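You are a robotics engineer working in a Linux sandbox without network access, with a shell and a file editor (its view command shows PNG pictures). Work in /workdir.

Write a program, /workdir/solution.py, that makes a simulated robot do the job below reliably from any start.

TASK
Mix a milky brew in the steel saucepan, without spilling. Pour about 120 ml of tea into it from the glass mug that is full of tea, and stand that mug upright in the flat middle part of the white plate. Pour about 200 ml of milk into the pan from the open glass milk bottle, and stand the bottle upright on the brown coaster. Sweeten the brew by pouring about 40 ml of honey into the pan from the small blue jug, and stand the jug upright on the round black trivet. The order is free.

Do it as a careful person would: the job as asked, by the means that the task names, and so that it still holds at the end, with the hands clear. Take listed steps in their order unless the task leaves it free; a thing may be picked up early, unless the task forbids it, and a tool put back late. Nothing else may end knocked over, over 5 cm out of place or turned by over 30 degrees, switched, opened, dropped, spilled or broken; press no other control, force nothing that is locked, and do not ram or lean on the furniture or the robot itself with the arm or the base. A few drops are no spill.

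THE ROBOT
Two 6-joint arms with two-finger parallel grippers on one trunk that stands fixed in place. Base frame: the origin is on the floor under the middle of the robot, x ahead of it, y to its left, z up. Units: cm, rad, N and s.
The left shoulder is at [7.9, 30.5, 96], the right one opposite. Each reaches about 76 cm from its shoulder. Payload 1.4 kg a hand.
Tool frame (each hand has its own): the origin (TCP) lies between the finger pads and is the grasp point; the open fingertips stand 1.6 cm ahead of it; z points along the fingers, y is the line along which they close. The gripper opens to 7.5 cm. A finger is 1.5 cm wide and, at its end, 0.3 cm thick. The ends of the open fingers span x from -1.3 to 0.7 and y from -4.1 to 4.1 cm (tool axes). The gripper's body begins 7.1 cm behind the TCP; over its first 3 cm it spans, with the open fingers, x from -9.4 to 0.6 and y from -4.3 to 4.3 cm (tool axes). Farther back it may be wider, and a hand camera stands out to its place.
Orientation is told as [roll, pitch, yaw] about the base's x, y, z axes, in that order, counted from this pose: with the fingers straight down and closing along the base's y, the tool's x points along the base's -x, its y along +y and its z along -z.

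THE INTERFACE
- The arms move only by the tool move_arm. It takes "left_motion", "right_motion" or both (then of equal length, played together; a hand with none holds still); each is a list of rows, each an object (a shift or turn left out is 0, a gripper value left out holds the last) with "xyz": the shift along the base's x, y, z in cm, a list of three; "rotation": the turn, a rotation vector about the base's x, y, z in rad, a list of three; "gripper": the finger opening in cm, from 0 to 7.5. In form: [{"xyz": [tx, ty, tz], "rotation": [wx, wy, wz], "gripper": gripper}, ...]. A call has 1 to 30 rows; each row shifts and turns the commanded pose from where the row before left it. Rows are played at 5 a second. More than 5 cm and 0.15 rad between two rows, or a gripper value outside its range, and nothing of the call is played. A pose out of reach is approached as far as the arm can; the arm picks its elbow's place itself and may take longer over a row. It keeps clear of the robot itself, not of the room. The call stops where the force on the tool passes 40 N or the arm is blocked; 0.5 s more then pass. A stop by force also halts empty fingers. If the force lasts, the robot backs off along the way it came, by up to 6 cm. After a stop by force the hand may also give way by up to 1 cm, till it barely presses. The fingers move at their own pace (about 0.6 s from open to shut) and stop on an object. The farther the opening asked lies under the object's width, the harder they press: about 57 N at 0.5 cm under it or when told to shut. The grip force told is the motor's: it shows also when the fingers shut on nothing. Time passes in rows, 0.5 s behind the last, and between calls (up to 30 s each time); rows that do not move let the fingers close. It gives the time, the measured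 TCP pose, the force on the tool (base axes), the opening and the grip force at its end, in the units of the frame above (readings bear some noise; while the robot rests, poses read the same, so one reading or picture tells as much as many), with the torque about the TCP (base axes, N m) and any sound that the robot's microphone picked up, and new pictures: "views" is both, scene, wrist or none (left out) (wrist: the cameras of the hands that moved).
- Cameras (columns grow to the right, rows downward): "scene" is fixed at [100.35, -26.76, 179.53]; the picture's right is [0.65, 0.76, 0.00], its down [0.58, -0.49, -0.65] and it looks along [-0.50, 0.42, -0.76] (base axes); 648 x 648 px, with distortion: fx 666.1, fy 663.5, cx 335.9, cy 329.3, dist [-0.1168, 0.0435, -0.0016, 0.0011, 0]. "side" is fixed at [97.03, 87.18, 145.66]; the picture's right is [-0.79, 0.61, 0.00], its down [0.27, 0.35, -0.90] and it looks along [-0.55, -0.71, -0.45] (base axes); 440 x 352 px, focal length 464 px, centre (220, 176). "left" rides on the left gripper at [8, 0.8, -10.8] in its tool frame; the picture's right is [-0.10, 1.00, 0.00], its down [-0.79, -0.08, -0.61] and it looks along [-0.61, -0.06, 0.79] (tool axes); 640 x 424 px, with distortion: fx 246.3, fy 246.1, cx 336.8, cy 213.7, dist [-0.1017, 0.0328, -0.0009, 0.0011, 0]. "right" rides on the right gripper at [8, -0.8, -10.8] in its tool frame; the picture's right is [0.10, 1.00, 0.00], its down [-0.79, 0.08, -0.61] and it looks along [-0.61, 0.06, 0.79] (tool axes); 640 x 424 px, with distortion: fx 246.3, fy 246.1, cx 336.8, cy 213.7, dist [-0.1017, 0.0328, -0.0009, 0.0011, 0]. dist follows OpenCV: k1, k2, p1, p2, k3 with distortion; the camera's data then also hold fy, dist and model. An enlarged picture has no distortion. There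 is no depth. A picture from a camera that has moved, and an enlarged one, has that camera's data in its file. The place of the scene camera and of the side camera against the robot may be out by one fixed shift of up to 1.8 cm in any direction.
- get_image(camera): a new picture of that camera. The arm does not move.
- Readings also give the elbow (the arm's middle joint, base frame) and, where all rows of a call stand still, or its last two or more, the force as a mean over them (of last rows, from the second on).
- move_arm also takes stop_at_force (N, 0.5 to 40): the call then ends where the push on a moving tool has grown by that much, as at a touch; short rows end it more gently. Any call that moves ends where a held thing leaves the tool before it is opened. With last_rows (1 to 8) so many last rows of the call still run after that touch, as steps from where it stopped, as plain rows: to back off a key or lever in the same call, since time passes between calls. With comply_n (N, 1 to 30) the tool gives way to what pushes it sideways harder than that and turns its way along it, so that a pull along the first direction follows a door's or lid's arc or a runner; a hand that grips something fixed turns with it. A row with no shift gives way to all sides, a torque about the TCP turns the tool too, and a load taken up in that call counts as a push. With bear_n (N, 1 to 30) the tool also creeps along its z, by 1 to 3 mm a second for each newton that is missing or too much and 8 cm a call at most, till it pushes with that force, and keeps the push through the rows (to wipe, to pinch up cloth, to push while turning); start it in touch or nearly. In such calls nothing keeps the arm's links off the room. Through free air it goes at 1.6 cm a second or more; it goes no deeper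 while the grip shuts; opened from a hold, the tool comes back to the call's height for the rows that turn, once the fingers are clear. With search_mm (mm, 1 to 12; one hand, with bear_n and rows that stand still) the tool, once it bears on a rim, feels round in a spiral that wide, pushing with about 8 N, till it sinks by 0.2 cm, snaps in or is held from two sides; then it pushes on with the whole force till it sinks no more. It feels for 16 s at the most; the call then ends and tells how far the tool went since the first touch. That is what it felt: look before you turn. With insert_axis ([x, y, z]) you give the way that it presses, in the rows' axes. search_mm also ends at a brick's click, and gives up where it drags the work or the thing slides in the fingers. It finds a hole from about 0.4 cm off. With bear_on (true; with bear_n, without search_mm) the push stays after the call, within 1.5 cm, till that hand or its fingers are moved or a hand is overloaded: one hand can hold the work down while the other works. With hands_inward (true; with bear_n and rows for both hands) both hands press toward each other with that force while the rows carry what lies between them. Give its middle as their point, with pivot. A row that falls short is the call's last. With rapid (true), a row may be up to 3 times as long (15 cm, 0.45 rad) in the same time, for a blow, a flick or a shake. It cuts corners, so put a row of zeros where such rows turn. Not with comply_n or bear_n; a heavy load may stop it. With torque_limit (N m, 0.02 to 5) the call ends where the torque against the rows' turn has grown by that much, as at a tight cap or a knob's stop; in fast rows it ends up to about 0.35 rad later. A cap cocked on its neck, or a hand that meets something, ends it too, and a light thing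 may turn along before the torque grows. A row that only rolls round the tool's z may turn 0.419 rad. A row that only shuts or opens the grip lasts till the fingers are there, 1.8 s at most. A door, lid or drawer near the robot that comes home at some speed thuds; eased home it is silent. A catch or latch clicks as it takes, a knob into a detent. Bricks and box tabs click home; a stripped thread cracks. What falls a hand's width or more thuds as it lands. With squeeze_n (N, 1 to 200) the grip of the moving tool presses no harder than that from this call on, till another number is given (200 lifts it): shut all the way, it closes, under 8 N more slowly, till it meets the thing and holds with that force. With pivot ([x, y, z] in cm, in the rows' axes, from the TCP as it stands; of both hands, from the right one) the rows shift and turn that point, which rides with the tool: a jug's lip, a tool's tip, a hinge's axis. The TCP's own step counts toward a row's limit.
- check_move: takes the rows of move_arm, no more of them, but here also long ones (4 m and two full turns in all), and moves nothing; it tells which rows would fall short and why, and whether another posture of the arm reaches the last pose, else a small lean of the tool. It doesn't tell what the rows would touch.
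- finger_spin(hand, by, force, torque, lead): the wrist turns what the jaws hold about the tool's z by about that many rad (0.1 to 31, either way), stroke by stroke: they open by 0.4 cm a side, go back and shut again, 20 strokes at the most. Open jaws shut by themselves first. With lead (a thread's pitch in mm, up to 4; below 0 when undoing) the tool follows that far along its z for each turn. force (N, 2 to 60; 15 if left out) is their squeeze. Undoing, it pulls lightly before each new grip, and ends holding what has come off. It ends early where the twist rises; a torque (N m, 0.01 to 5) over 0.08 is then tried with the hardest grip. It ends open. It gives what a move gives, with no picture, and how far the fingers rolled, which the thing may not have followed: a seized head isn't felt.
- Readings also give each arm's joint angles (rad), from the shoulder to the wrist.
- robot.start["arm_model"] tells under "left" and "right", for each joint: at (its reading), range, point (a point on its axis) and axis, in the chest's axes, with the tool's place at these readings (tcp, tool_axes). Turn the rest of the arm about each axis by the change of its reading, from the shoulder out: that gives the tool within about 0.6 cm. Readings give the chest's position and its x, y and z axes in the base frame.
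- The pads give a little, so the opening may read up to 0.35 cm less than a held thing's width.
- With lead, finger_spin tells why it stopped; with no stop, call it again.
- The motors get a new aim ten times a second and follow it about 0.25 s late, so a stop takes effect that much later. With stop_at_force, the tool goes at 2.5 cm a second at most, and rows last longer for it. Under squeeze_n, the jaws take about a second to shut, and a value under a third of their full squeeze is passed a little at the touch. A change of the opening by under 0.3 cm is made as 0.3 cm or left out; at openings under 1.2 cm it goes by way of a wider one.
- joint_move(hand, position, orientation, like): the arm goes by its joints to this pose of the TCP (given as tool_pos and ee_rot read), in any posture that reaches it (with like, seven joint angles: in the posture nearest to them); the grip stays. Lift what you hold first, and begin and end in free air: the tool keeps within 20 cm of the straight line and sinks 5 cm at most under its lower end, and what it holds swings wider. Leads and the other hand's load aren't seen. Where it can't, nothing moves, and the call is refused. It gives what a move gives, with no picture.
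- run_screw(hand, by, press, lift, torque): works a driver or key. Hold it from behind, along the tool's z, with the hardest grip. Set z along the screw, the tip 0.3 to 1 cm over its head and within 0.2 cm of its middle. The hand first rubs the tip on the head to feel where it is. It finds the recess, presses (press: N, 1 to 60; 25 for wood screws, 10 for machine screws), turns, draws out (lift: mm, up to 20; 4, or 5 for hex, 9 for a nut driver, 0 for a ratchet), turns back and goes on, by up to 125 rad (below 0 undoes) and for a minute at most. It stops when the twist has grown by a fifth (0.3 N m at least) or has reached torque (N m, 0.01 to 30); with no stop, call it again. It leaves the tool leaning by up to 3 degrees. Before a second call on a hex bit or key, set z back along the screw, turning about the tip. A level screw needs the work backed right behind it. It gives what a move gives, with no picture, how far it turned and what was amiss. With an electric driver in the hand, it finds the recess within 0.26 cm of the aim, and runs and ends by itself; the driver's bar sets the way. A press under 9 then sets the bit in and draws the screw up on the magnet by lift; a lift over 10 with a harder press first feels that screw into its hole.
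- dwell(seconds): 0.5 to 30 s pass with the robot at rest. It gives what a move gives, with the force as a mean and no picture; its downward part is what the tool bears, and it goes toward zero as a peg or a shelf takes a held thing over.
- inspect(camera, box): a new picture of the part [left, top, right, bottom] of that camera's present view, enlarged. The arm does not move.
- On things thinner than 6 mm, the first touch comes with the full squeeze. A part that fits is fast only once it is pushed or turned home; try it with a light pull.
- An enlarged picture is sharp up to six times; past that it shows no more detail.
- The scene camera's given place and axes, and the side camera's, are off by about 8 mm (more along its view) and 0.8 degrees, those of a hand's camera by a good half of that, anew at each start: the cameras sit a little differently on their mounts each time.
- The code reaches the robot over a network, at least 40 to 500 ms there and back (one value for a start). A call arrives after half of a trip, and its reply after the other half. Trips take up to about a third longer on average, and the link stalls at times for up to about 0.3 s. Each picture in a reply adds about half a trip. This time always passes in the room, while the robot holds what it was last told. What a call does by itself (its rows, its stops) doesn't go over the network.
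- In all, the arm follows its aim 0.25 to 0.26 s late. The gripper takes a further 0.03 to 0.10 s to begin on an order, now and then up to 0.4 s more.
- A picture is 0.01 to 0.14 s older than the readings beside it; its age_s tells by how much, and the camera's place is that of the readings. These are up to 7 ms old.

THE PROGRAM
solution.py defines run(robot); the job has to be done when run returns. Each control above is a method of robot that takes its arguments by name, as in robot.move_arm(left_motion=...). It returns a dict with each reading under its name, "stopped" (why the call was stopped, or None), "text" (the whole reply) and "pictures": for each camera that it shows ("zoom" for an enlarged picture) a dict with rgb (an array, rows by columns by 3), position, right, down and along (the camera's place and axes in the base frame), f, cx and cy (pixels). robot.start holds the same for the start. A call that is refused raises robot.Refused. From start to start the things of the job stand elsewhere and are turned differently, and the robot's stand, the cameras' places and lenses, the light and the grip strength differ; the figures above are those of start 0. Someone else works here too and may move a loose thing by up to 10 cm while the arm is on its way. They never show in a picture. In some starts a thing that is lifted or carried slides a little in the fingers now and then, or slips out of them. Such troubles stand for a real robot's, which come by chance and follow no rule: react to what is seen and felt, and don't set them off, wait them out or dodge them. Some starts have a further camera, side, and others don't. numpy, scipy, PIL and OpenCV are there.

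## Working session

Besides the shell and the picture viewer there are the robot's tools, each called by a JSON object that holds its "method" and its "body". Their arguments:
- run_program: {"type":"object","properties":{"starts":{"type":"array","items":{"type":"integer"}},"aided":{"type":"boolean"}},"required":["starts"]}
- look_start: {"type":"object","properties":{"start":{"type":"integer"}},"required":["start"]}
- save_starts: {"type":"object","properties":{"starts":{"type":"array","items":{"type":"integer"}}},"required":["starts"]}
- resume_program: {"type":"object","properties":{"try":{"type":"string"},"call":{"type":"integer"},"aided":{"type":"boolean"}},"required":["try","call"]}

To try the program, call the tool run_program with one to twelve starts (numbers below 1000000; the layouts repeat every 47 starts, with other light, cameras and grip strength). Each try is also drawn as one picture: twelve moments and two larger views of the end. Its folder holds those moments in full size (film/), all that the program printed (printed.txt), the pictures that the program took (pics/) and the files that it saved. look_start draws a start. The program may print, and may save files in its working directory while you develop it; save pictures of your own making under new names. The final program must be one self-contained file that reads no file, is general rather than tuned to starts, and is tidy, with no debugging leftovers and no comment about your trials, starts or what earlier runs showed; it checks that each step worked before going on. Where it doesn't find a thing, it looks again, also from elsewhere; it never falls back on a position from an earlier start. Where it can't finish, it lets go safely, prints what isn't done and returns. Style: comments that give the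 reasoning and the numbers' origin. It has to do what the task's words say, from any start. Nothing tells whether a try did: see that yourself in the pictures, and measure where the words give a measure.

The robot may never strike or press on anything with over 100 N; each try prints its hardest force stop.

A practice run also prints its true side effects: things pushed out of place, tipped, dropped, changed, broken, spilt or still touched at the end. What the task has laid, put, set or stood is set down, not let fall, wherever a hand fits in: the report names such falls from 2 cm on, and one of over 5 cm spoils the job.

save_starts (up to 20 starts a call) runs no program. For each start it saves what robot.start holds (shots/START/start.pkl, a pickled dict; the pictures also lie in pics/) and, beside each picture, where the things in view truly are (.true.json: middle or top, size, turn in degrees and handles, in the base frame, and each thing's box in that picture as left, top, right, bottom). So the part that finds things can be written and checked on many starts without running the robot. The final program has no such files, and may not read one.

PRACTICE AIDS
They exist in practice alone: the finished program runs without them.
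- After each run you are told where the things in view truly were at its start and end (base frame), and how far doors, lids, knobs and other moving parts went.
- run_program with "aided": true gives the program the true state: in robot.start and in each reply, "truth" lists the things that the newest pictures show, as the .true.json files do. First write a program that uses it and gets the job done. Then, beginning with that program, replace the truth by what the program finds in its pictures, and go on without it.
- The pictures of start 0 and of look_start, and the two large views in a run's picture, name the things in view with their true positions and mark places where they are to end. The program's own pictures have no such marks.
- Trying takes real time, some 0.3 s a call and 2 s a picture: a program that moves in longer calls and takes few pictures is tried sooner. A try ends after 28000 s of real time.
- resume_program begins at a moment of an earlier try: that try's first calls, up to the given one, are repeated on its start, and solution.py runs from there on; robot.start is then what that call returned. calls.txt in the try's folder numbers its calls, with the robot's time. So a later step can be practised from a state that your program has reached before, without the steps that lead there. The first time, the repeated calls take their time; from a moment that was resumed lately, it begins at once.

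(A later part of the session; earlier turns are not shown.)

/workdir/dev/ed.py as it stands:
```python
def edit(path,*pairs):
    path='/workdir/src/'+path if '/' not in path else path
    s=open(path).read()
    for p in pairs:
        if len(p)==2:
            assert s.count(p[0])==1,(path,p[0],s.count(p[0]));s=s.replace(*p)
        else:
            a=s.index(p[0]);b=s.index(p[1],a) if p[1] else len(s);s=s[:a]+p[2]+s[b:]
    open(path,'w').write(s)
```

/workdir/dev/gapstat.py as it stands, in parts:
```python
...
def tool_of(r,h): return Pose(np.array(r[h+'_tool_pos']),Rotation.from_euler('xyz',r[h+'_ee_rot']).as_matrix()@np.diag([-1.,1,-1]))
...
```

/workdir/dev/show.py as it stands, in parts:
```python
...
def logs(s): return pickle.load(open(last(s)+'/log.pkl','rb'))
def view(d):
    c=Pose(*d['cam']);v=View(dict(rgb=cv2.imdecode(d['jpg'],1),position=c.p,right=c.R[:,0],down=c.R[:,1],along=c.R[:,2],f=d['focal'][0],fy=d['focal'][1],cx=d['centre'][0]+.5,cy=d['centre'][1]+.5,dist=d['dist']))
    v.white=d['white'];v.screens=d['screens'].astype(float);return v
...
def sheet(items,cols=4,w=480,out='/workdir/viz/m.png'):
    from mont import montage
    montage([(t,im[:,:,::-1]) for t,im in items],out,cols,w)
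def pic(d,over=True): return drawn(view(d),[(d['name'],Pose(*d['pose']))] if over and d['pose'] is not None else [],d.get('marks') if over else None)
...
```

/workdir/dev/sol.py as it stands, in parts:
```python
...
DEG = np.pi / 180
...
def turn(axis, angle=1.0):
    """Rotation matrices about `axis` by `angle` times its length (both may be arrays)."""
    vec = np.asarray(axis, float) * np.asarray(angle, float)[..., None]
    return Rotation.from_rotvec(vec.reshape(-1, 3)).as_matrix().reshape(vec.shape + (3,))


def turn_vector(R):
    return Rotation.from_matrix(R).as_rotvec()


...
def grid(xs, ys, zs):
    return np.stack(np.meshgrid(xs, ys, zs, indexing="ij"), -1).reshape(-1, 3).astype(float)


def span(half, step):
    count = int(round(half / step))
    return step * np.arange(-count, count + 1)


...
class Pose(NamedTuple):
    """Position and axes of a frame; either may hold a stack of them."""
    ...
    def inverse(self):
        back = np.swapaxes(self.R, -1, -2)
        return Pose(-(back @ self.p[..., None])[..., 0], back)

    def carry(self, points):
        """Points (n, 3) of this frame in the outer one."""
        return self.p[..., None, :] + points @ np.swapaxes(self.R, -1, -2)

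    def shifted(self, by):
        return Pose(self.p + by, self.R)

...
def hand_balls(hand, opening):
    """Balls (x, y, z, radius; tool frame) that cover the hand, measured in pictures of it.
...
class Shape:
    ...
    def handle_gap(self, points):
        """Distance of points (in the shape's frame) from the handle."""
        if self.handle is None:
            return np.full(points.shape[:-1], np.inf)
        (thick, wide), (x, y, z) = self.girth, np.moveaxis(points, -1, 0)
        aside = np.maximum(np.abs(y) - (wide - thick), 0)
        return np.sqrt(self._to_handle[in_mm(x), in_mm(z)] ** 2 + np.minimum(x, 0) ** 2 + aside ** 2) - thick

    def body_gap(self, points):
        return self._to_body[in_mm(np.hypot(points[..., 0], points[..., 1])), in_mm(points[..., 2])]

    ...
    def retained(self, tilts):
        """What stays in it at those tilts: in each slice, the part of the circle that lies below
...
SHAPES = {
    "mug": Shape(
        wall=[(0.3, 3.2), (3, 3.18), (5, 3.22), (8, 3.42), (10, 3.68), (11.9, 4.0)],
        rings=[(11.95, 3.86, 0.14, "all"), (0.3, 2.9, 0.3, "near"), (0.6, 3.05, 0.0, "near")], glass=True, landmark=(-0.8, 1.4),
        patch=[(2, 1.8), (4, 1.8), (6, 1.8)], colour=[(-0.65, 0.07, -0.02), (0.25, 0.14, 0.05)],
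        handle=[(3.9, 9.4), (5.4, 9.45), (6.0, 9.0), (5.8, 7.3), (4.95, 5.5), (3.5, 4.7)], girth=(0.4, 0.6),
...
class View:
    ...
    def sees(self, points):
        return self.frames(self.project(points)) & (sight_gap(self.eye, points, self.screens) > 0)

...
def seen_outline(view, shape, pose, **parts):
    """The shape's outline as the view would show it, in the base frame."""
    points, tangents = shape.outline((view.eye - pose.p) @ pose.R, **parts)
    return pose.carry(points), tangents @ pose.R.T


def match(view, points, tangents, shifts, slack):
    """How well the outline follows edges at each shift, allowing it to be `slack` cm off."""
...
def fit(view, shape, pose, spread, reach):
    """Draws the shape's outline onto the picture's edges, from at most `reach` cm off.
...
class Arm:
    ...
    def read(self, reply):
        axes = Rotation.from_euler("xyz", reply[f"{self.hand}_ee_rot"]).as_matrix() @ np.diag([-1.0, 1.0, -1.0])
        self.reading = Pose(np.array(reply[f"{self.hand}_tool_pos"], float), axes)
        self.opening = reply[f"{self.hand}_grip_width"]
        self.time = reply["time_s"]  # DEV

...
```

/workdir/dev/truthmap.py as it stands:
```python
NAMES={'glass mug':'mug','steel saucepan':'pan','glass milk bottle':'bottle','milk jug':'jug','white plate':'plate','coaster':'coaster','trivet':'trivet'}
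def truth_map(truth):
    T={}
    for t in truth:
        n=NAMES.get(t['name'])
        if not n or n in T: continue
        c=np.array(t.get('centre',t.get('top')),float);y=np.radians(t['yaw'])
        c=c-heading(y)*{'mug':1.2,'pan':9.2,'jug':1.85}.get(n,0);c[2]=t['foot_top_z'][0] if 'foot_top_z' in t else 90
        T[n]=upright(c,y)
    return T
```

```bash
cd /workdir/dev; export OMP_NUM_THREADS=1 OPENBLAS_NUM_THREADS=1; grep -E "^(map|aim|home|load|hand|pour)" ../runs/027_start1/out.txt | head -24 | cut -c1-120; python3 - <<'E'
from show import *
from gapstat import tool_of
exec(open('truthmap.py').read())
L,V=logs('027_start1')
T={}
for i,(k,kw,r) in enumerate(L[:131]):
    T.update(truth_map(r.get('truth') or []))
    if i>=118 and r.get('truth'): print(i+1,[(t['name'],t.get('centre'),t.get('yaw'),t.get('tilt')) for t in r['truth'] if 'pan' in t['name'] or 'jug' in t['name']])
    if i in (127,129):
        tool=tool_of(r,'right');b=hand_balls('right',6)
        P=tool.carry(b[:,:3]);loc=(P-T['pan'].p)@T['pan'].R
        g=np.minimum(SHAPES['pan'].body_gap(loc),SHAPES['pan'].handle_gap(loc))-b[:,3];j=g.argmin()
        print(' tool',tool.p,'pitch',np.degrees(np.arcsin(-tool.R[2,2])),'gap',g[j],b[j],loc[j],'cam',loc[-1],np.hypot(*loc[-1][:2]))
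d=[d for d in V if d['tag']=='hold' and d['call']==129][0];print(Pose(*d['tool']).p, Pose(*d['pose']).p)
E
```

```text
hand left [ 1.31 -1.88 -0.63] [-0.87  1.5   0.04] [-12.56   2.75   3.19]
hand right [ 1.4   1.39 -3.04] [-0.43 -0.63 -0.02] [-11.75  -1.64   3.43]
map trivet [ 2.14 -0.55  0.  ] -87
map plate [ 1.3 -1.3  0. ] 100
map pan [ 1.74 -0.39  0.  ] 1
map jug [ 1.17 -0.65  0.  ] -1
map bottle [1.68 1.79 0.  ] -89
map coaster [1.48 0.58 0.  ] 175
map mug [ 1.52 -0.74  0.  ] -4
aim [-1.42  1.16  0.94] [0.25 1.56] -1.4168591130856503 1.01
home [ 0.03 -0.01  0.05] [-0.01  0.09] 0.98
home [-0.03 -0.   -0.06] [-0.02  0.07] 1.04
home [ 0.01  0.   -0.01] [-0.1   0.14] 1.06
load scene [-0.18 -0.02  0.  ] [-0.26  0.61] [ 0.99 -0.9 ] 0.85
aim [-1.86  0.35 -0.14] [ 3.54 -5.23] 1.631449548641896 0.99
home [ 0.23 -0.2   0.03] [0.07 0.04] 0.99
home [ 0.05 -0.05 -0.27] [-0.22  0.12] 0.93
home [ 0.03 -0.06 -0.23] [-0.41  0.41] 0.89
pour jug 0.82
load scene [-0.07 -1.27  0.  ] [-33.51 -18.74] [-35.17 -20.46] 0.83
pour jug 0.95
pour jug 1.72
load scene [ 0.29 -0.44  0.  ] [-32.39 -21.62] [-35.29 -21.08] 0.82
119 [('steel saucepan', [57.0, -4.0, 96.2], -90.0, 0), ('milk jug', [61.5, 8.4, 106.6], 27.0, 56)]
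120 [('steel saucepan', [57.0, -4.0, 96.2], -90.0, 0), ('milk jug', [61.4, 8.4, 106.6], 27.0, 58)]
121 [('steel saucepan', [57.0, -4.0, 96.2], -90.0, 0), ('milk jug', [61.4, 8.4, 106.6], 27.0, 58)]
122 [('steel saucepan', [57.0, -4.0, 96.2], -90.0, 0), ('milk jug', [61.4, 8.4, 106.7], 28.0, 60)]
123 [('steel saucepan', [57.0, -4.0, 96.2], -90.0, 0), ('milk jug', [61.4, 8.4, 106.7], 28.0, 60)]
124 [('steel saucepan', [57.0, -4.0, 96.2], -90.0, 0), ('milk jug', [61.3, 8.4, 106.9], 28.0, 62)]
125 [('steel saucepan', [57.0, -4.0, 96.2], -90.0, 0), ('milk jug', [61.3, 8.4, 106.9], 28.0, 62)]
126 [('steel saucepan', [57.0, -4.0, 96.2], -90.0, 0), ('milk jug', [61.4, 8.5, 107.0], 28.0, 64)]
127 [('steel saucepan', [57.0, -4.0, 96.2], -90.0, 0), ('milk jug', [61.4, 8.5, 107.0], 28.0, 64)]
128 [('steel saucepan', [57.0, -4.0, 96.2], -90.0, 0), ('milk jug', [61.4, 8.4, 107.6], 28.0, 66)]
 tool [ 57.18   6.47 109.12] pitch 9.581617739890385 gap 3.920332093147061 [  8.65  -0.8  -11.6    1.5 ] [ 8.24 -8.85 12.95] cam [ 8.24 -8.85 12.95] 12.089803277151642
129 [('steel saucepan', [57.0, -4.0, 96.2], -90.0, 0), ('milk jug', [61.4, 8.4, 107.6], 28.0, 66)]
130 [('steel saucepan', [57.0, -4.0, 96.2], -90.0, 0), ('milk jug', [60.6, 7.9, 108.3], 31.0, 77)]
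 tool [ 56.4    5.85 108.82] pitch -1.7925110281094814 gap 1.8615472627943221 [  8.65  -0.8  -11.6    1.5 ] [ 8.2  -8.33 10.33] cam [ 8.2  -8.33 10.33] 11.686903493428206
131 [('steel saucepan', [54.4, -5.5, 96.2], -72.0, 0), ('milk jug', [49.5, 0.6, 97.6], 31.0, 12)]
[ 58.24   4.5  108.77] [ 65.89   8.98 106.47]
```

```bash
cd /workdir/dev; for r in ../runs/025_start{0,4,6,8,10} ../runs/026_start1 ../runs/027_start{0,4,8,10,53} ../runs/024_start2; do echo "$(basename $r): $(grep -E '^(gauge|top (mug|bottle))' $r/out.txt | sed -E 's/gauge (.)[a-z]* ([0-9]+) ([0-9a-zA-Z]+) .*/\1:\2>\3/; s/top [a-z]* ([0-9.]+) read ([0-9.]+)/(\1|\2)/' | tr '\n' ' ')"; done; cat common3.py; python3 - <<'E'
from sol import *
for n in ('mug','bottle'):
    t=np.arange(45,100,5);print(n,dict(zip(t.tolist(),SHAPES[n].retained(t*DEG).round().tolist())))
E
```

```text
025_start0: gauge mug 205 209 (60.0|60.3) gauge mug 143 158 (68.9|69.4) gauge mug 91 80 
025_start4: gauge mug 205 195 (61.8|61.5) gauge mug 129 155 (72.2|72.1) gauge mug 78 73 gauge bottle 355 329 (87.4|84.3) gauge bottle 219 274 (95.4|92.0) gauge bottle 134 153 (96.7|93.4) gauge bottle 130 117 
025_start6: gauge mug 205 195 (61.8|61.6) gauge mug 129 152 (71.8|71.6) gauge mug 77 54 gauge bottle 355 338 (87.0|86.3) gauge bottle 228 251 (93.2|92.9) gauge bottle 141 132 
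025_start8: gauge mug 205 196 (61.7|61.7) gauge mug 130 137 (69.6|69.6) gauge mug 78 80 gauge bottle 355 330 (87.4|86.8) gauge bottle 220 316 (93.7|93.2) gauge bottle 206 212 (98.2|98.0) gauge bottle 133 137 
025_start10: gauge mug 205 194 (62.0|62.0) gauge mug 128 148 (71.5|71.1) gauge mug 76 84 (72.9|72.8) gauge mug 75 72 gauge bottle 355 327 (87.6|92.0) gauge bottle 217 133 
026_start1: m:205>189 (62.7|63.0) m:123>119 (69.2|70.2) m:70>72 
027_start0: m:205>202 (61.0|60.6) m:136>146 (69.3|69.0) m:84>86 
027_start4: m:205>205 (60.5|59.9) m:139>172 (72.1|71.9) m:88>100 (74.0|73.8) m:86>87 b:355>330 (87.4|87.3) b:220>221 (92.4|92.0) b:133>112 
027_start8: m:205>195 (61.8|61.5) m:129>145 (70.8|70.2) m:77>85 (72.2|71.7) m:75>71 
027_start10: m:205>205 (60.5|60.4) m:139>159 m:159>163 (67.3|67.8) m:88>115 (71.1|71.4) m:86>90 b:355>328 (87.5|87.1) b:218>328 (95.9|95.5) b:218>255 (100.0|99.3) b:132>157 
027_start53: m:205>207 (60.2|60.1) m:141>170 (71.3|71.2) m:90>95 b:355>328 (87.6|87.2) b:218>237 (93.5|93.0) b:131>139 
024_start2: gauge mug 205 204 (60.6|60.1) gauge mug 138 163 (70.9|70.3) gauge mug 87 93 (72.0|71.4) gauge mug 85 102 (76.2|75.9) gauge mug 85 55 gauge bottle 355 366 (82.4|81.7) gauge bottle 256 262 (87.6|86.5) gauge bottle 169 281 (95.9|95.5) gauge bottle 170 242 (100.0|99.6) gauge bottle 168 242 (100.0|98.8) gauge bottle 168 241 
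def prep(robot):
    C=Cook(robot);C.things.update(robot.truth)
    for a in C.arms.values(): C.fold(a)
    robot.get_image(camera='scene');C.things.update(robot.truth);return C
def direct(C,v,pours=True,hand=None):
    G=[g for g in all_grasps(v) if hand in(None,g.hand)];t=np.array([best_stand(g,C.things[v],C.things).worth for g in G]);o=np.argsort(-t)[:10]
    return max([G[i] for i in o],key=lambda g:min(best_stand(g,C.things[v],C.things).worth,plan_pour(g,C.things).worth if pours else 9,plan_on_mat(g,C.things).worth))
def shots(C,a,tag,cams):
    for c in cams:
        if c in C.eyes.first:
            if c==a.hand: keep(tag,C.eyes.wide(c,a.vessel),a.vessel,a.load())
            else: keep(tag,C.eyes.close(c,a.vessel,a.load().shifted(-3*UP),7),a.vessel,a.load())
def tru(robot,v):
    t=[t for t in robot.raw if NAMES.get(t['name'])==v]
    return (t[0]['centre'],t[0]['yaw'],t[0]['tilt']) if t else ([0]*3,0,0)
def tip(C,a,P,tilts,V):
    path=a.mover().tool_for(P.vessel_at(np.array(tilts,float)*DEG));a.aim=path.at(-1);a.weight=JOBS[a.vessel].weight(V)
    a.step_through(a.commands_for(path,a.weight))
def tilt_of(a): return round(np.degrees(np.arccos(a.load().R[2,2])),1)
SHAPES['pan2']=SHAPES['pan']
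def off_pan(g,T):
    "a pour onto the table"
    best=None
    for p in [T['coaster'].p*[1,1,0]+[0,0,90],T['plate'].p*[1,1,0]+[0,0,90],T['pan'].p+[-10,20,0],T['pan'].p+[-6,-32,0]]:
        P=plan_pour(g,dict(T,pan2=T['pan'],pan=upright(p,0)))
        if best is None or P.worth>best.worth: best=P
    return best
mug {45: 223.0, 50: 201.0, 55: 175.0, 60: 143.0, 65: 105.0, 70: 68.0, 75: 36.0, 80: 12.0, 85: 2.0, 90: 0.0, 95: 0.0}
bottle {45: 450.0, 50: 447.0, 55: 443.0, 60: 437.0, 65: 422.0, 70: 395.0, 75: 344.0, 80: 263.0, 85: 174.0, 90: 89.0, 95: 29.0}
```

```bash
cd /workdir/dev; export OMP_NUM_THREADS=1 OPENBLAS_NUM_THREADS=1; python3 - <<'E'
from show import *
from gapstat import tool_of
exec(open('truthmap.py').read())
for run in ['027_start10','027_start4','027_start53','025_start8','025_start4','025_start6']:
    L,V=logs(run);out=[]
    for d in V:
        if d['tag']=='hold' and d['name'] in('bottle','mug'):
            r=L[d['call']-1][2];t=[t for t in r.get('truth') or [] if NAMES.get(t['name'])==d['name']]
            m=np.degrees(np.arccos(Pose(*d['pose']).R[2,2]))
            if t: out.append(f"{d['name'][0]}{m:.0f}/{t[0]['tilt']}({d['w']})")
    print(run,' '.join(out))
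    tops=[]
    for i,(k,kw,r) in enumerate(L):
        if k=='move_arm' and len(list(kw.values())[0])==15:
            t=[(NAMES.get(t['name']),t['tilt']) for t in r.get('truth') or [] if t.get('tilt',0)>30]
            if t: tops.append((i+1,t))
    print('   ',tops)
E
```

```text
027_start10 m0/2(6.99) m1/3(6.98) m1/3(6.98) m0/2(6.96) m2/3(6.96) m42/40(6.94) m4/4(6.94) m1/2(6.94) m3/4(6.94) m1/2(6.94) m1/2(6.94) m1/2(6.94) m42/40(6.94) m0/2(6.93) m42/40(6.93) m0/2(6.93) m0/2(6.93) m0/2(6.93) b0/0(6.48) b0/1(6.48) b0/1(6.48) b1/1(6.48) b1/1(6.46) b72/64(6.4) b0/13(6.4) b72/64(6.4) b0/13(6.38) b72/63(6.38) b0/13(6.38) b0/13(6.38) b1/12(6.38)
    [(133, [('jug', 46)]), (236, [('mug', 59)]), (270, [('mug', 66)]), (282, [('mug', 70)]), (348, [('bottle', 79)]), (359, [('bottle', 87)]), (369, [('bottle', 91)])]
027_start4 mnan/0(7.07) m2/2(7.07) m2/2(7.07) m0/2(7.07) m0/2(7.07) m42/40(7.07) m0/2(7.06) m42/41(7.06) m1/4(7.0) m42/38(7.0) m1/4(7.0) m1/4(7.0) m0/1(6.89) bnan/0(6.54) b1/1(6.34) b1/1(6.34) b0/2(6.32) b1/2(6.32) b72/70(6.32) b0/1(6.21) b72/71(6.21) b0/2(6.21) b0/2(6.21) b0/1(5.9)
    [(103, [('jug', 46)]), (247, [('mug', 58)]), (259, [('mug', 68)]), (268, [('mug', 70)]), (341, [('bottle', 86)]), (350, [('bottle', 91)])]
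027_start53 m0/0(7.08) m1/1(7.08) m1/1(7.08) m0/5(7.08) m0/6(7.08) m42/40(7.08) m1/5(7.08) m42/40(7.08) m1/5(7.06) m1/5(7.06) m1/5(7.06) b0/0(6.61) b1/0(6.61) b1/0(6.61) b0/4(6.61) b0/4(6.61) b72/69(6.61) b0/4(6.61) b72/68(6.61) b1/4(6.61) b1/4(6.61) b0/3(6.61)
    [(293, [('mug', 58)]), (301, [('mug', 69)]), (368, [('bottle', 84)]), (379, [('bottle', 90)])]
025_start8 m0/0(7.12) m1/1(7.12) m1/1(7.12) m0/2(6.95) m1/1(6.95) m42/43(6.95) m0/1(6.94) m42/43(6.87) m0/1(6.87) m0/1(6.87) m1/2(6.73) b1/0(6.41) b1/0(6.41) b1/0(6.41) b1/3(6.27) b2/1(6.27) b72/64(6.21) b2/13(6.19) b72/65(6.19) b2/13(5.95) b72/64(5.9) b2/13(5.9) b2/13(5.9) b2/12(5.88)
    [(78, [('jug', 54)]), (212, [('mug', 62)]), (222, [('mug', 70)]), (284, [('bottle', 79)]), (295, [('bottle', 86)]), (305, [('bottle', 91)])]
025_start4 m0/0(7.02) m2/3(7.02) m2/3(7.02) m0/2(6.87) m0/2(6.87) m42/40(6.87) m1/2(6.83) m42/41(6.73) m0/3(6.72) m0/3(6.72) m1/3(6.72) b1/0(6.41) b1/1(6.39) b1/1(6.39) b3/4(6.39) b3/3(6.39) b70/68(6.31) b2/4(6.31) b70/68(6.31) b3/5(6.31) b70/67(6.31) b3/5(6.31) b3/5(6.31) b3/5(6.31)
    [(84, [('mug', 60)]), (94, [('mug', 72)]), (215, [('jug', 55)]), (393, [('bottle', 82)]), (408, [('bottle', 89)]), (423, [('bottle', 91)])]
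025_start6 m0/0(7.1) m2/2(7.1) m2/2(7.1) m0/5(7.1) m1/5(7.1) m42/40(7.1) m1/5(7.1) m42/40(7.09) m1/4(7.09) m1/4(7.09) m0/5(7.08) m0/4(7.08) b0/0(6.26) b1/1(6.26) b1/1(6.26) b0/4(6.26) b1/4(6.26) b72/68(6.26) b0/5(6.25) b72/69(6.25) b0/7(5.81) b0/7(5.81) b2/6(5.81) b0/6(5.8)
    [(113, [('jug', 40)]), (260, [('mug', 60)]), (268, [('mug', 70)]), (367, [('bottle', 83)]), (379, [('bottle', 90)])]<stdin>:9: RuntimeWarning: invalid value encountered in arccos
```

```bash
cd /workdir/dev; export OMP_NUM_THREADS=1 OPENBLAS_NUM_THREADS=1; python3 - <<'E'
from show import *
items=[]
for run,sel in (('027_start10',[3,6,10]),('025_start8',[3,6,10]),('027_start53',[3,6,9])):
    L,V=logs(run);H=[d for d in V if d['tag']=='hold' and d['name']=='bottle']
    items+=[(f'{run} {j}',pic(H[j])) for j in sel]
sheet(items,3,640)
E
```

```text
(no output)
```

View /workdir/viz/m.png

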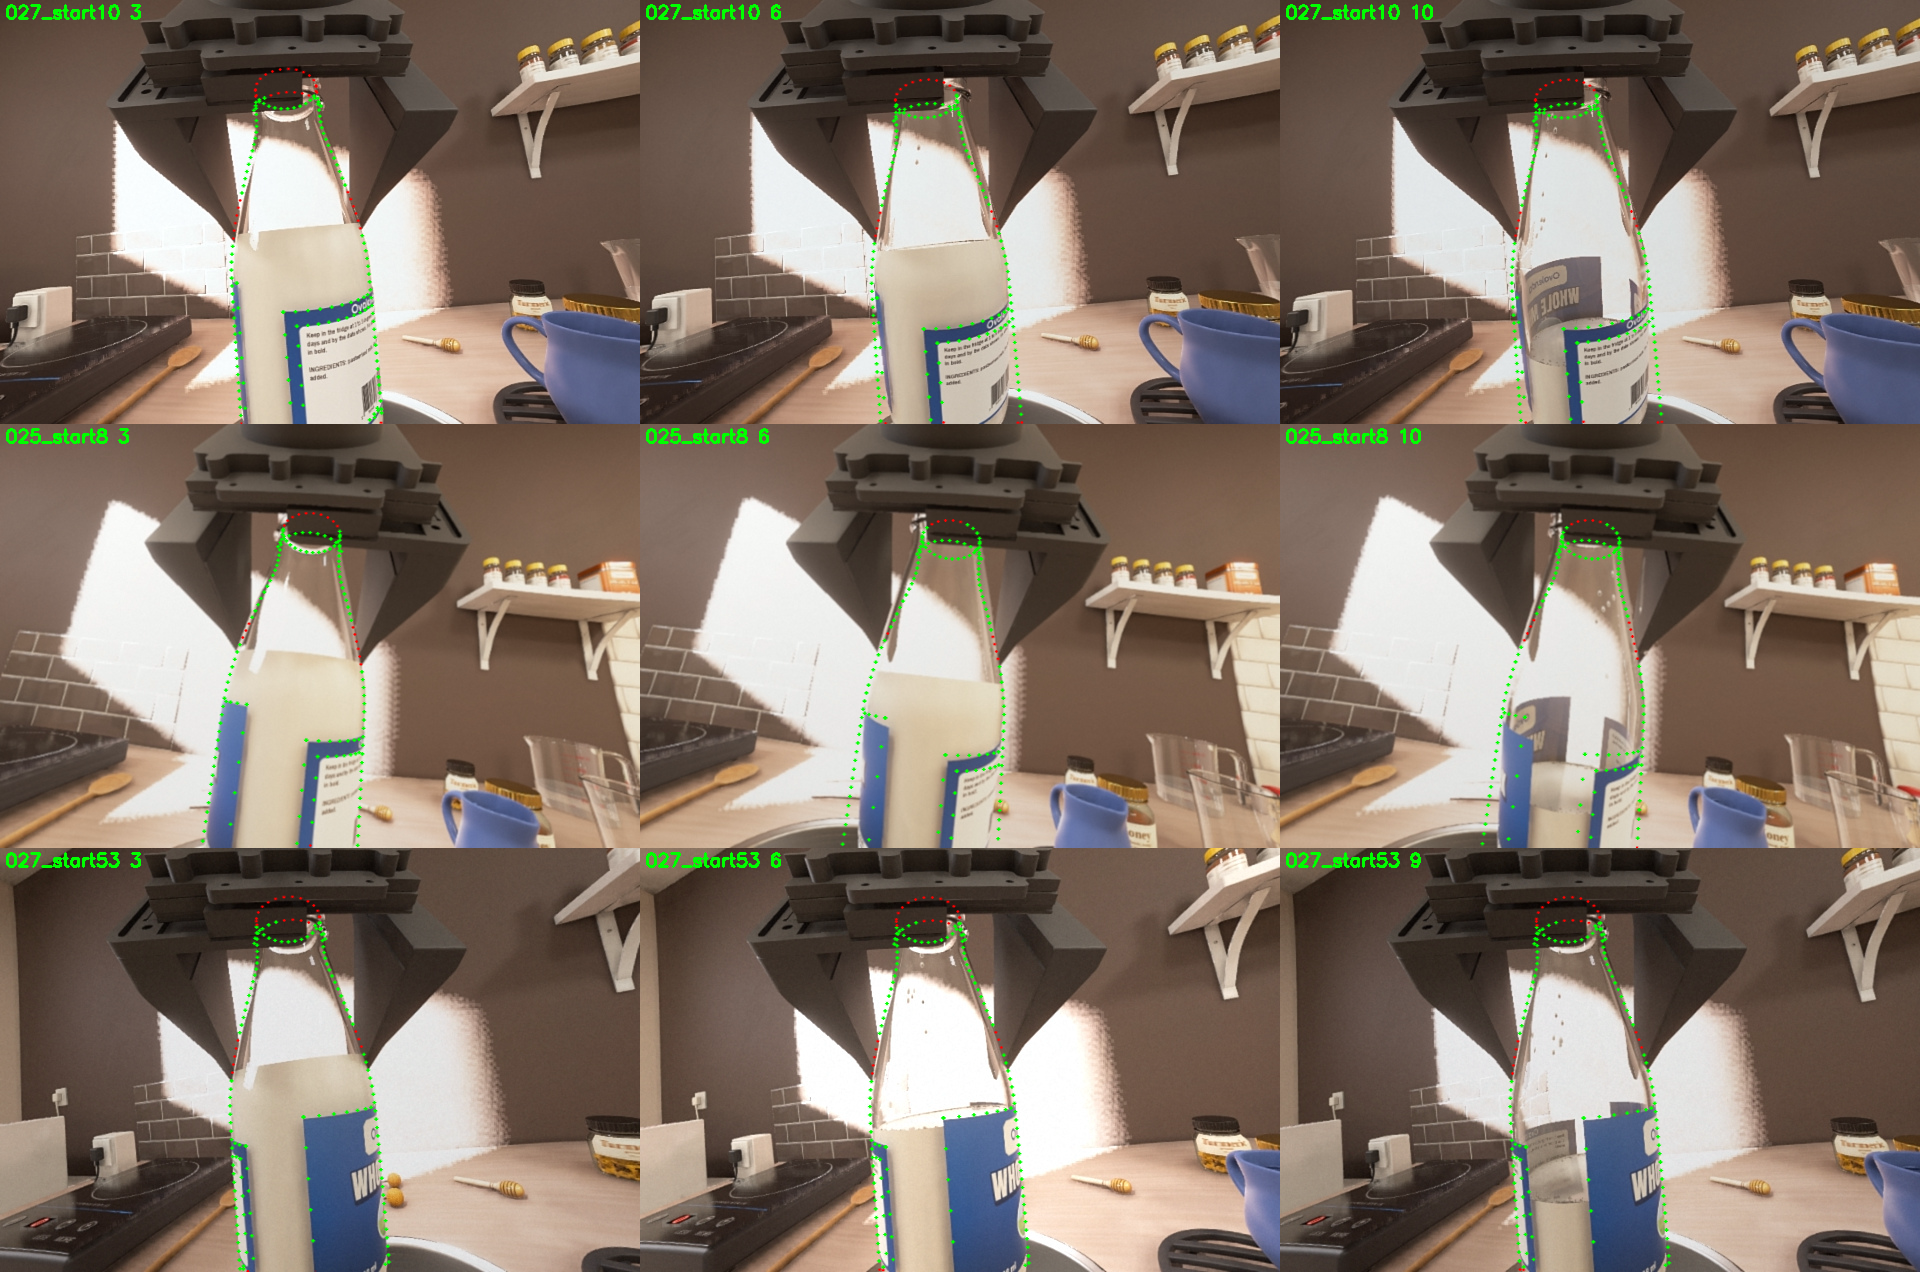

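```bash
cd /workdir/dev; export OMP_NUM_THREADS=1 OPENBLAS_NUM_THREADS=1; cat > t28.py <<'E'
from show import *
import time
exec(open('truthmap.py').read())
def fits(view, shape, pose):
    points, tangents = seen_outline(view, shape, pose)
    seen = view.sees(points)
    return match(view, points[seen], tangents[seen], np.zeros((1,3)), 0.06)[0] if seen.any() else 0.0
def swung2(view, shape, tool, hold):
    shifts, tried = grid(span(0.8, 0.1), [0], span(0.8, 0.1)) @ tool.R.T, []
    for angle in span(24 * DEG, 2 * DEG):
        guess = tool @ Pose(np.zeros(3), turn([0, 1, 0], angle)) @ hold
        points, tangents = seen_outline(view, shape, guess)
        seen = view.sees(points)
        if seen.any():
            scores = match(view, points[seen], tangents[seen], shifts, 0.08) - 0.04 * np.linalg.norm(shifts, axis=1)
            tried.append((scores.max() - 0.1 * abs(angle), guess.shifted(shifts[scores.argmax()])))
    found, _ = fit(view, shape, max(tried, key=lambda pair: pair[0])[1], [0.2] * 3 + [0.03] * 3, 0.3)
    a,b=fits(view,shape,found),fits(view,shape,tool@hold)
    return (tool.inverse() @ found if a>b+0.02 else hold),a,b
name=sys.argv[1]
for run in sys.argv[2].split(','):
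    L,V=logs(run);out=[];hold=None;last=-99
    for d in V:
        if d['tag']=='hold' and d['name']==name and 'tool' in d:
            tool=Pose(*d['tool'])
            if hold is None or any(k=='move_arm' and list(kw.values())[0][0].get('gripper')==0 for k,kw,r in L[last:d['call']]): hold=h0=tool.inverse()@Pose(*d['pose']);out.append('|')
            last=d['call'];t0=time.time()
            hold,a,b=swung2(view(d),SHAPES[name],tool,hold)
            r=L[d['call']-1][2];t=[t for t in r.get('truth') or [] if NAMES.get(t['name'])==name]
            m=np.degrees(np.arccos(min(1,(tool@hold).R[2,2])));rel=turn_vector(hold.R@h0.R.T)/DEG
            g=(hold.inverse().p-h0.inverse().p)
            out.append(f"{m:.0f}/{t[0]['tilt'] if t else '-'}[{rel[1]:.0f} {g[2]:.1f} {a:.2f} {b:.2f}]")
    print(run,' '.join(out),round(time.time()-t0,2))
E
python3 t28.py bottle 027_start10,025_start8,027_start53,027_start4,025_start6,025_start4,025_start10,022_start19,022_start9,024_start2
```

```text
027_start10 | 1/0[0 0.1 0.60 0.54] 1/1[0 0.1 0.61 0.60] 1/1[1 0.0 0.62 0.59] 2/1[2 0.2 0.51 0.48] 1/1[2 0.2 0.53 0.52] 66/64[-12 0.4 0.60 0.22] 12/13[-12 0.4 0.53 0.52] 66/64[-12 0.4 0.61 0.58] 12/13[-12 0.5 0.59 0.57] 65/63[-12 0.3 0.65 0.58] 13/13[-12 0.4 0.63 0.60] 13/13[-12 0.4 0.62 0.63] 12/12[-12 0.4 0.61 0.58] 0.2
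025_start8 | 2/0[0 0.0 0.52 0.51] 2/0[0 0.0 0.52 0.51] 2/0[0 0.0 0.52 0.51] 4/3[-3 0.4 0.49 0.31] 3/1[-3 0.4 0.49 0.49] 66/64[-12 0.8 0.50 0.34] 14/13[-13 0.7 0.49 0.42] 67/65[-12 0.8 0.52 0.49] 16/13[-15 1.0 0.52 0.36] 65/64[-13 1.1 0.55 0.34] 16/13[-15 1.0 0.51 0.45] 16/13[-15 1.0 0.51 0.51] 16/12[-14 0.9 0.55 0.53] 0.21
027_start53 | 1/0[1 0.1 0.52 0.41] 1/0[1 0.1 0.51 0.51] 1/0[1 0.1 0.51 0.51] 2/4[3 0.2 0.51 0.45] 3/4[3 0.2 0.49 0.47] 72/69[1 0.0 0.42 0.37] 2/4[2 0.2 0.51 0.45] 73/68[2 0.1 0.43 0.39] 2/4[2 0.2 0.49 0.41] 2/4[2 0.2 0.49 0.50] 1/3[0 0.1 0.42 0.36] 0.21
027_start4 | 2/0[-2 -0.1 0.58 0.52] 1/1[0 0.4 0.57 0.30] 1/1[0 0.4 0.55 0.56] 1/2[0 0.5 0.51 0.39] 1/2[0 0.5 0.51 0.48] 73/70[2 0.5 0.48 0.38] 1/1[-1 0.6 0.49 0.26] 72/71[-1 0.6 0.49 0.44] 1/2[-1 0.6 0.49 0.40] 1/2[-1 0.6 0.48 0.48] 3/1[-3 1.1 0.46 0.30] 0.24
025_start6 | 1/0[1 0.1 0.48 0.36] 1/1[1 0.1 0.45 0.44] 1/1[1 0.1 0.48 0.47] 1/4[1 0.1 0.49 0.46] 3/4[3 0.3 0.48 0.45] 74/68[3 0.3 0.42 0.41] 3/5[3 0.3 0.54 0.53] 75/69[3 0.3 0.42 0.40] 1/7[0 0.8 0.49 0.27] 1/7[1 0.8 0.53 0.49] 1/6[1 0.8 0.55 0.47] 2/6[1 0.8 0.48 0.40] 0.22
025_start4 | 2/0[-0 -0.0 0.56 0.51] 2/1[-0 -0.0 0.54 0.55] 2/1[-0 -0.0 0.54 0.52] 4/4[-0 0.0 0.54 0.38] 4/3[-0 0.0 0.54 0.54] 68/68[-4 0.1 0.43 0.17] 6/4[-2 0.1 0.54 0.48] 68/68[-1 0.1 0.45 0.43] 7/5[-1 0.1 0.52 0.50] 67/67[-1 0.1 0.45 0.45] 7/5[-2 0.1 0.52 0.50] 7/5[-2 0.1 0.53 0.52] 7/5[-1 0.0 0.48 0.40] 0.22
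025_start10 | 3/0[-3 0.5 0.49 0.38] 4/0[-3 0.5 0.47 0.47] 4/0[-3 0.5 0.48 0.47] 5/4[-0 0.7 0.50 0.47] 6/4[-0 0.7 0.50 0.49] 77/75[-0 0.7 0.42 0.41] 6/5[-0 0.7 0.51 0.52] 6/5[-0 0.7 0.51 0.52] 6/5[-0 0.7 0.46 0.46] | 2/1[1 0.1 0.49 0.30] 2/2[1 0.1 0.50 0.48] 2/2[1 0.1 0.49 0.48] 6/5[2 0.0 0.45 0.37] 7/6[2 0.0 0.44 0.44] | 8/1[-0 0.0 0.41 0.40] 10/2[0 0.1 0.38 0.29] 10/2[0 0.1 0.39 0.38] 13/7[-0 -0.0 0.35 0.32] 15/7[1 -0.0 0.39 0.32] 0.25
022_start19  0.26
022_start9  0.27
024_start2 | 4/2[3 -0.7 0.39 0.28] 7/2[6 -1.1 0.47 0.40] 8/3[7 -1.1 0.57 0.47] 8/3[7 -1.1 0.56 0.55] 75/70[7 -1.1 0.51 0.49] 9/3[7 -1.1 0.55 0.54] 75/70[6 -1.1 0.52 0.48] 11/4[7 -1.1 0.56 0.52] 75/70[7 -1.1 0.49 0.48] 9/3[7 -1.1 0.54 0.54] 75/70[7 -1.1 0.49 0.48] 9/3[7 -1.1 0.54 0.54] 75/70[6 -1.1 0.52 0.49] 10/3[7 -1.1 0.57 0.54] 10/3[7 -1.1 0.56 0.57] 11/3[7 -1.1 0.54 0.48] 0.26
```

```bash
cd /workdir/dev; export OMP_NUM_THREADS=1 OPENBLAS_NUM_THREADS=1; python3 - <<'E'
from ed import edit
edit('/workdir/dev/t28.py',("scores.max() - 0.1 * abs(angle)","scores.max() - 0.1 * abs(angle) - 0.05 * min(abs(angle)/(4*DEG),1)"),
("[0.2] * 3 + [0.03] * 3, 0.3)","[0.2] * 3 + [0.006,0.006,0.04], 0.3)"),("a>b+0.02","a>max(b+0.06,0.35)"),
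("out.append(f\"{m:.0f}/{t[0]['tilt'] if t else '-'}[{rel[1]:.0f} {g[2]:.1f} {a:.2f} {b:.2f}]\")","out.append(f\"{m:.0f}/{t[0]['tilt'] if t else '-'}\"+(f'[{rel[1]:.0f} {g[2]:.1f} {a:.2f} {b:.2f}]' if a>max(b+.06,.35) else f'({a:.2f})'*int(a<.4)))"))
E
python3 t28.py bottle 027_start10,025_start8,027_start53,027_start4,025_start6,025_start4,025_start10,026_start1 & python3 t28.py jug 027_start10,025_start8,027_start53,027_start4,025_start6,025_start4,025_start0,027_start8,027_start1 > /tmp/j.txt; wait; cat /tmp/j.txt
```

```text
027_start10 | 0/0 0/1[0 0.0 0.59 0.51] 0/1 1/1 1/1 66/64[-11 0.4 0.59 0.22] 11/13 66/64 11/13 66/63 11/13 11/13 10/12 0.21
025_start8 | 2/0 2/0 2/0 3/3[-2 0.4 0.48 0.31] 3/1 67/64[-9 1.0 0.52 0.34] 10/13[-9 0.9 0.49 0.41] 67/65 12/13[-12 1.1 0.48 0.34] 66/64[-10 1.2 0.51 0.38] 11/13 11/13 12/12[-10 1.1 0.53 0.45] 0.21
027_start53 | 0/0[0 0.1 0.50 0.41] 1/0 1/0 0/4 0/4[0 0.1 0.46 0.35] 72/69(0.40) 1/4 72/68(0.39) 0/4 0/4 1/3 0.19
027_start4 | 0/0 1/1[0 0.4 0.56 0.33] 1/1 1/2[0 0.5 0.51 0.45] 0/2 72/70[0 0.4 0.50 0.38] 1/1[0 0.6 0.45 0.28] 72/71[-1 0.6 0.49 0.38] 1/2[-1 0.6 0.49 0.41] 1/2 1/1[-1 1.2 0.46 0.29] 0.22
025_start6 | 0/0[0 0.1 0.48 0.36] 1/1 1/1 0/4 1/4 72/68 0/5 72/69 0/7[0 0.8 0.46 0.34] 0/7 1/6 0/6[0 0.9 0.45 0.38] 0.19
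025_start4 | 1/0 1/1 2/1[-0 0.0 0.55 0.42] 4/4[-0 0.0 0.54 0.44] 4/3 70/68(0.30) 8/4[-6 0.2 0.38 0.16] 70/68(0.34) 9/5(0.37) 70/67(0.34) 8/5(0.38) 8/5(0.37) 9/5(0.35) 0.21
025_start10 | 2/0[-2 0.5 0.45 0.38] 3/0 3/0 4/4 5/4 75/75[-3 0.5 0.45 0.35] 5/5 5/5 6/5 | 0/1[0 0.0 0.46 0.30] 1/2 1/2 6/5 7/6 | 8/1 9/2[0 0.0 0.36 0.29] 9/2(0.39) 11/7(0.31) 11/7(0.31) 0.22
026_start1 | 0/0[0 0.0 0.54 0.46] 0/1 0/1 1/1[-0 0.1 0.49 0.43] 2/2 1/1 1/2 1/2 0/1[-0 0.2 0.52 0.32] | 0/0 1/1 1/1 1/2[0 0.0 0.55 0.47] 1/2 1/2 1/2 1/3 0/1[0 0.2 0.51 0.41] | 0/0 1/1 1/1[0 0.1 0.50 0.44] 1/1 1/2 1/2 1/2 1/2[0 0.2 0.56 0.36] 1/0[0 0.1 0.51 0.31] 0.25
027_start10 | 1/0 1/1 1/1 2/7[0 0.1 0.62 0.30] | 0/0 1/1 1/1 46/45[-0 0.0 0.74 0.64] 57/57 59/58 61/60 63/62 65/64 67/66[0 0.1 0.74 0.68] 86/84 86/85 45/44 2/3[0 0.1 0.66 0.39] | 2/0 2/1 2/1 2/5[0 0.0 0.76 0.63] 0.12
025_start8 | 0/0 1/1 1/1 14/18 54/57[2 0.1 0.77 0.69] 57/60 60/62 62/64 64/66 83/84 84/85 14/17 1/2 | 1/0 1/0 1/0 1/2[-0 0.1 0.64 0.56] 0.12
027_start53 | 2/0 2/1 2/1 1/4[0 -0.0 0.65 0.55] | 1/0 13/12 13/12 45/41[0 0.2 0.64 0.52] 58/54 59/55 61/57 63/59 65/61 67/63 70/66 88/84[0 0.3 0.53 0.44] 88/84 45/41 1/2[0 -0.0 0.59 0.45] | 2/0 2/0 2/0 2/6 0/4 0.12
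027_start4 | 2/0 1/0 1/0 0/2[0 -0.2 0.49 0.39] | 2/0 11/9[2 0.1 0.64 0.26] 11/9 45/45 57/56 59/58 61/60 63/62 64/64 67/66 85/84 85/84 44/44 1/3 | 1/0 1/0 1/0 1/3[0 0.1 0.38 0.25] 0.13
025_start6 | 1/0 0/1 0/1 1/2 | 1/0 11/12 11/12 16/13[0 0.1 0.64 0.56] 45/43[12 0.1 0.69 0.03] 47/45 50/48 53/51 56/53 58/56 60/58 63/61 66/64 69/66 87/85(0.05) 87/85(0.01) 10/8[10 0.1 0.68 0.50] 3/5 | 0/0 1/1 1/1 12/11 0.15
025_start4 | 0/0 1/2 1/2 2/4 2/4 | 1/1 13/12 13/12 16/16[-0 0.0 0.67 0.55] 57/55 59/57[0 0.1 0.72 0.64] 62/60 63/63[2 0.0 0.78 0.69] 65/65 79/85[8 -0.1 0.46 0.28] 79/85(0.35) 18/16[2 0.0 0.71 0.46] 2/4 | 0/1 2/1 2/1 3/3 0.12
025_start0 | 0/0 12/11 12/11 14/13[-0 -0.0 0.55 0.48] 56/55 57/56 60/58 61/60 63/62 65/64 67/66 69/68 89/88 94/88[-4 0.1 0.55 0.41] 14/13[-0 -0.0 0.54 0.44] 1/2 | 0/0 2/1 2/1 14/12 0.13
027_start8 | 0/0 1/1 1/1 45/46[0 0.1 0.67 0.60] 57/58 58/59 60/61 62/64 64/66 83/85 84/85 44/45 1/1[2 0.1 0.64 0.45] | 4/0 4/0[0 0.0 0.66 0.57] 4/0 2/3 0.14
027_start1 | 1/0 0/1 0/1 1/1[-0 -0.0 0.60 0.53] | 1/0 13/12 13/12 45/41[-0 0.3 0.67 0.51] 57/52 59/54 61/56 63/58 64/60 67/62 69/64 71/66 17/12[-0 0.0 0.48 0.32] 44/38[0 0.3 0.67 0.17] 46/41[0 0.2 0.76 0.46] 88/84 89/84 44/40 1/5[0 0.1 0.61 0.52] 0.14
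```

```bash
cd /workdir/dev; export OMP_NUM_THREADS=1 OPENBLAS_NUM_THREADS=1; python3 - <<'E'
from ed import edit
edit('/workdir/dev/t28.py',("[0.2] * 3 + [0.006,0.006,0.04], 0.3)","[0.2] * 3 + [0.02,0.02,0.04], 0.3)"),("(tool.inverse() @ found if a>max(b+0.06,0.35)","(tool.inverse() @ found if a>max(b+0.06,0.42)"),("if a>max(b+.06,.35) else","if a>max(b+.06,.42) else"))
E
python3 t28.py bottle 027_start10,025_start8,027_start53,027_start4,025_start6,025_start4,025_start10 & python3 t28.py jug 025_start6,025_start4,025_start0,027_start1,027_start53,026_start8 > /tmp/j.txt; wait; cat /tmp/j.txt | cut -c1-420
```

```text
027_start10 | 1/0[0 0.1 0.60 0.54] 1/1 1/1 1/1 1/1 66/64[-11 0.4 0.60 0.21] 11/13 66/64 11/13 66/63 12/13 12/13 11/12 0.19
025_start8 | 2/0 2/0 2/0 3/3[-2 0.4 0.48 0.31] 3/1 66/64[-12 0.8 0.51 0.33] 13/13[-13 0.8 0.48 0.40] 66/65 13/13[-12 1.1 0.48 0.36] 65/64[-11 1.2 0.53 0.33] 12/13[-11 1.1 0.49 0.42] 12/13 13/12 0.21
027_start53 | 1/0[1 0.1 0.52 0.41] 1/0 1/0 1/4[1 0.1 0.51 0.45] 1/4 72/69 1/4 72/68[1 0.0 0.47 0.38] 0/4 0/4 1/3 0.2
027_start4 | 0/0 1/1[0 0.4 0.57 0.33] 1/1 1/2[0 0.5 0.51 0.42] 1/2 72/70[0 0.4 0.50 0.39] 1/1[-1 0.6 0.50 0.28] 72/71 1/2 1/2 1/1[-1 1.2 0.46 0.28] 0.19
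025_start6 | 1/0[1 0.1 0.48 0.36] 1/1 1/1 1/4 1/4 72/68 1/5 73/69 1/7[1 0.8 0.51 0.33] 1/7 1/6 1/6 0.19
025_start4 | 1/0 1/1 2/1[-0 0.0 0.55 0.42] 4/4[-0 0.0 0.54 0.45] 4/3 68/68[3 0.3 0.46 0.16] 5/4 67/68 5/5 67/67 5/5 5/5 6/5[3 0.3 0.46 0.36] 0.2
025_start10 | 3/0[-3 0.5 0.47 0.38] 3/0 3/0 4/4 5/4 75/75[-2 0.5 0.44 0.37] 6/5 6/5 6/5 | 1/1[1 0.1 0.49 0.30] 2/2 2/2 6/5 7/6 | 8/1 8/2(0.38) 8/2(0.38) 10/7(0.34) 10/7(0.33) 0.2
025_start6 | 1/0 0/1 0/1 1/2 | 1/0 11/12 11/12 16/13[-0 0.1 0.65 0.56] 45/43[12 0.1 0.69 0.02] 47/45 50/48 53/51 55/53 58/56 60/58 63/61 66/64 68/66 87/85(0.05) 87/85(0.01) 10/8[10 0.1 0.68 0.49] 3/5 | 0/0 1/1 1/1 12/11 0.14
025_start4 | 0/0 1/2 1/2 2/4 2/4 | 1/1 13/12 13/12 17/16[-0 0.0 0.68 0.55] 57/55[0 0.1 0.75 0.66] 59/57 62/60 63/63[2 0.0 0.79 0.71] 65/65 85/85(0.39) 78/85[10 -0.3 0.44 0.33] 18/16[2 0.0 0.71 0.36] 3/4 | 0/1 2/1 2/1 2/3[0 -0.1 0.53 0.47] 0.11
025_start0 | 0/0 12/11 12/11 14/13 56/55 57/56 60/58 61/60 63/62 65/64 67/66 69/68 89/88 90/88 14/13[-0 -0.0 0.53 0.43] 1/2 | 0/0 2/1 2/1 14/12 0.11
027_start1 | 1/0 0/1 0/1 1/1[-0 0.0 0.60 0.53] | 1/0 13/12 13/12 45/41[-0 0.3 0.67 0.51] 57/52 59/54 61/56 63/58 65/60 67/62 69/64[0 0.3 0.76 0.70] 71/66 17/12[0 -0.0 0.46 0.35] 43/38[1 0.3 0.68 0.19] 45/41[1 0.3 0.77 0.39] 88/84 88/84 44/40 2/5[1 0.1 0.64 0.54] 0.12
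027_start53 | 2/0 2/1 2/1 1/4[0 -0.0 0.65 0.55] | 1/0 13/12 13/12 45/41[0 0.2 0.65 0.52] 58/54 59/55 61/57 63/59 65/61 67/63 69/66 88/84[0 0.3 0.53 0.43] 88/84 45/41 1/2[0 -0.0 0.60 0.45] | 2/0 2/0 2/0 2/6 0/4 0.12
026_start8 | 0/0 | 0/0 1/1 1/1 1/1 2/1[4 0.4 0.66 0.30] 16/18[-6 1.2 0.57 0.16] 1/1 | 1/0 2/1 2/1 1/0 1/0 1/0 1/2 | 1/0 1/1 1/1 1/1 1/1 1/0 1/2 | 2/0 2/1 2/1 1/1 1/1 1/0[-1 0.0 0.69 0.63] 2/3 | 2/0 14/12 14/12 1/1 1/1 1/1 1/2 | 0/0 12/11 12/11 1/0 1/0 1/1 1/1 0.13
```

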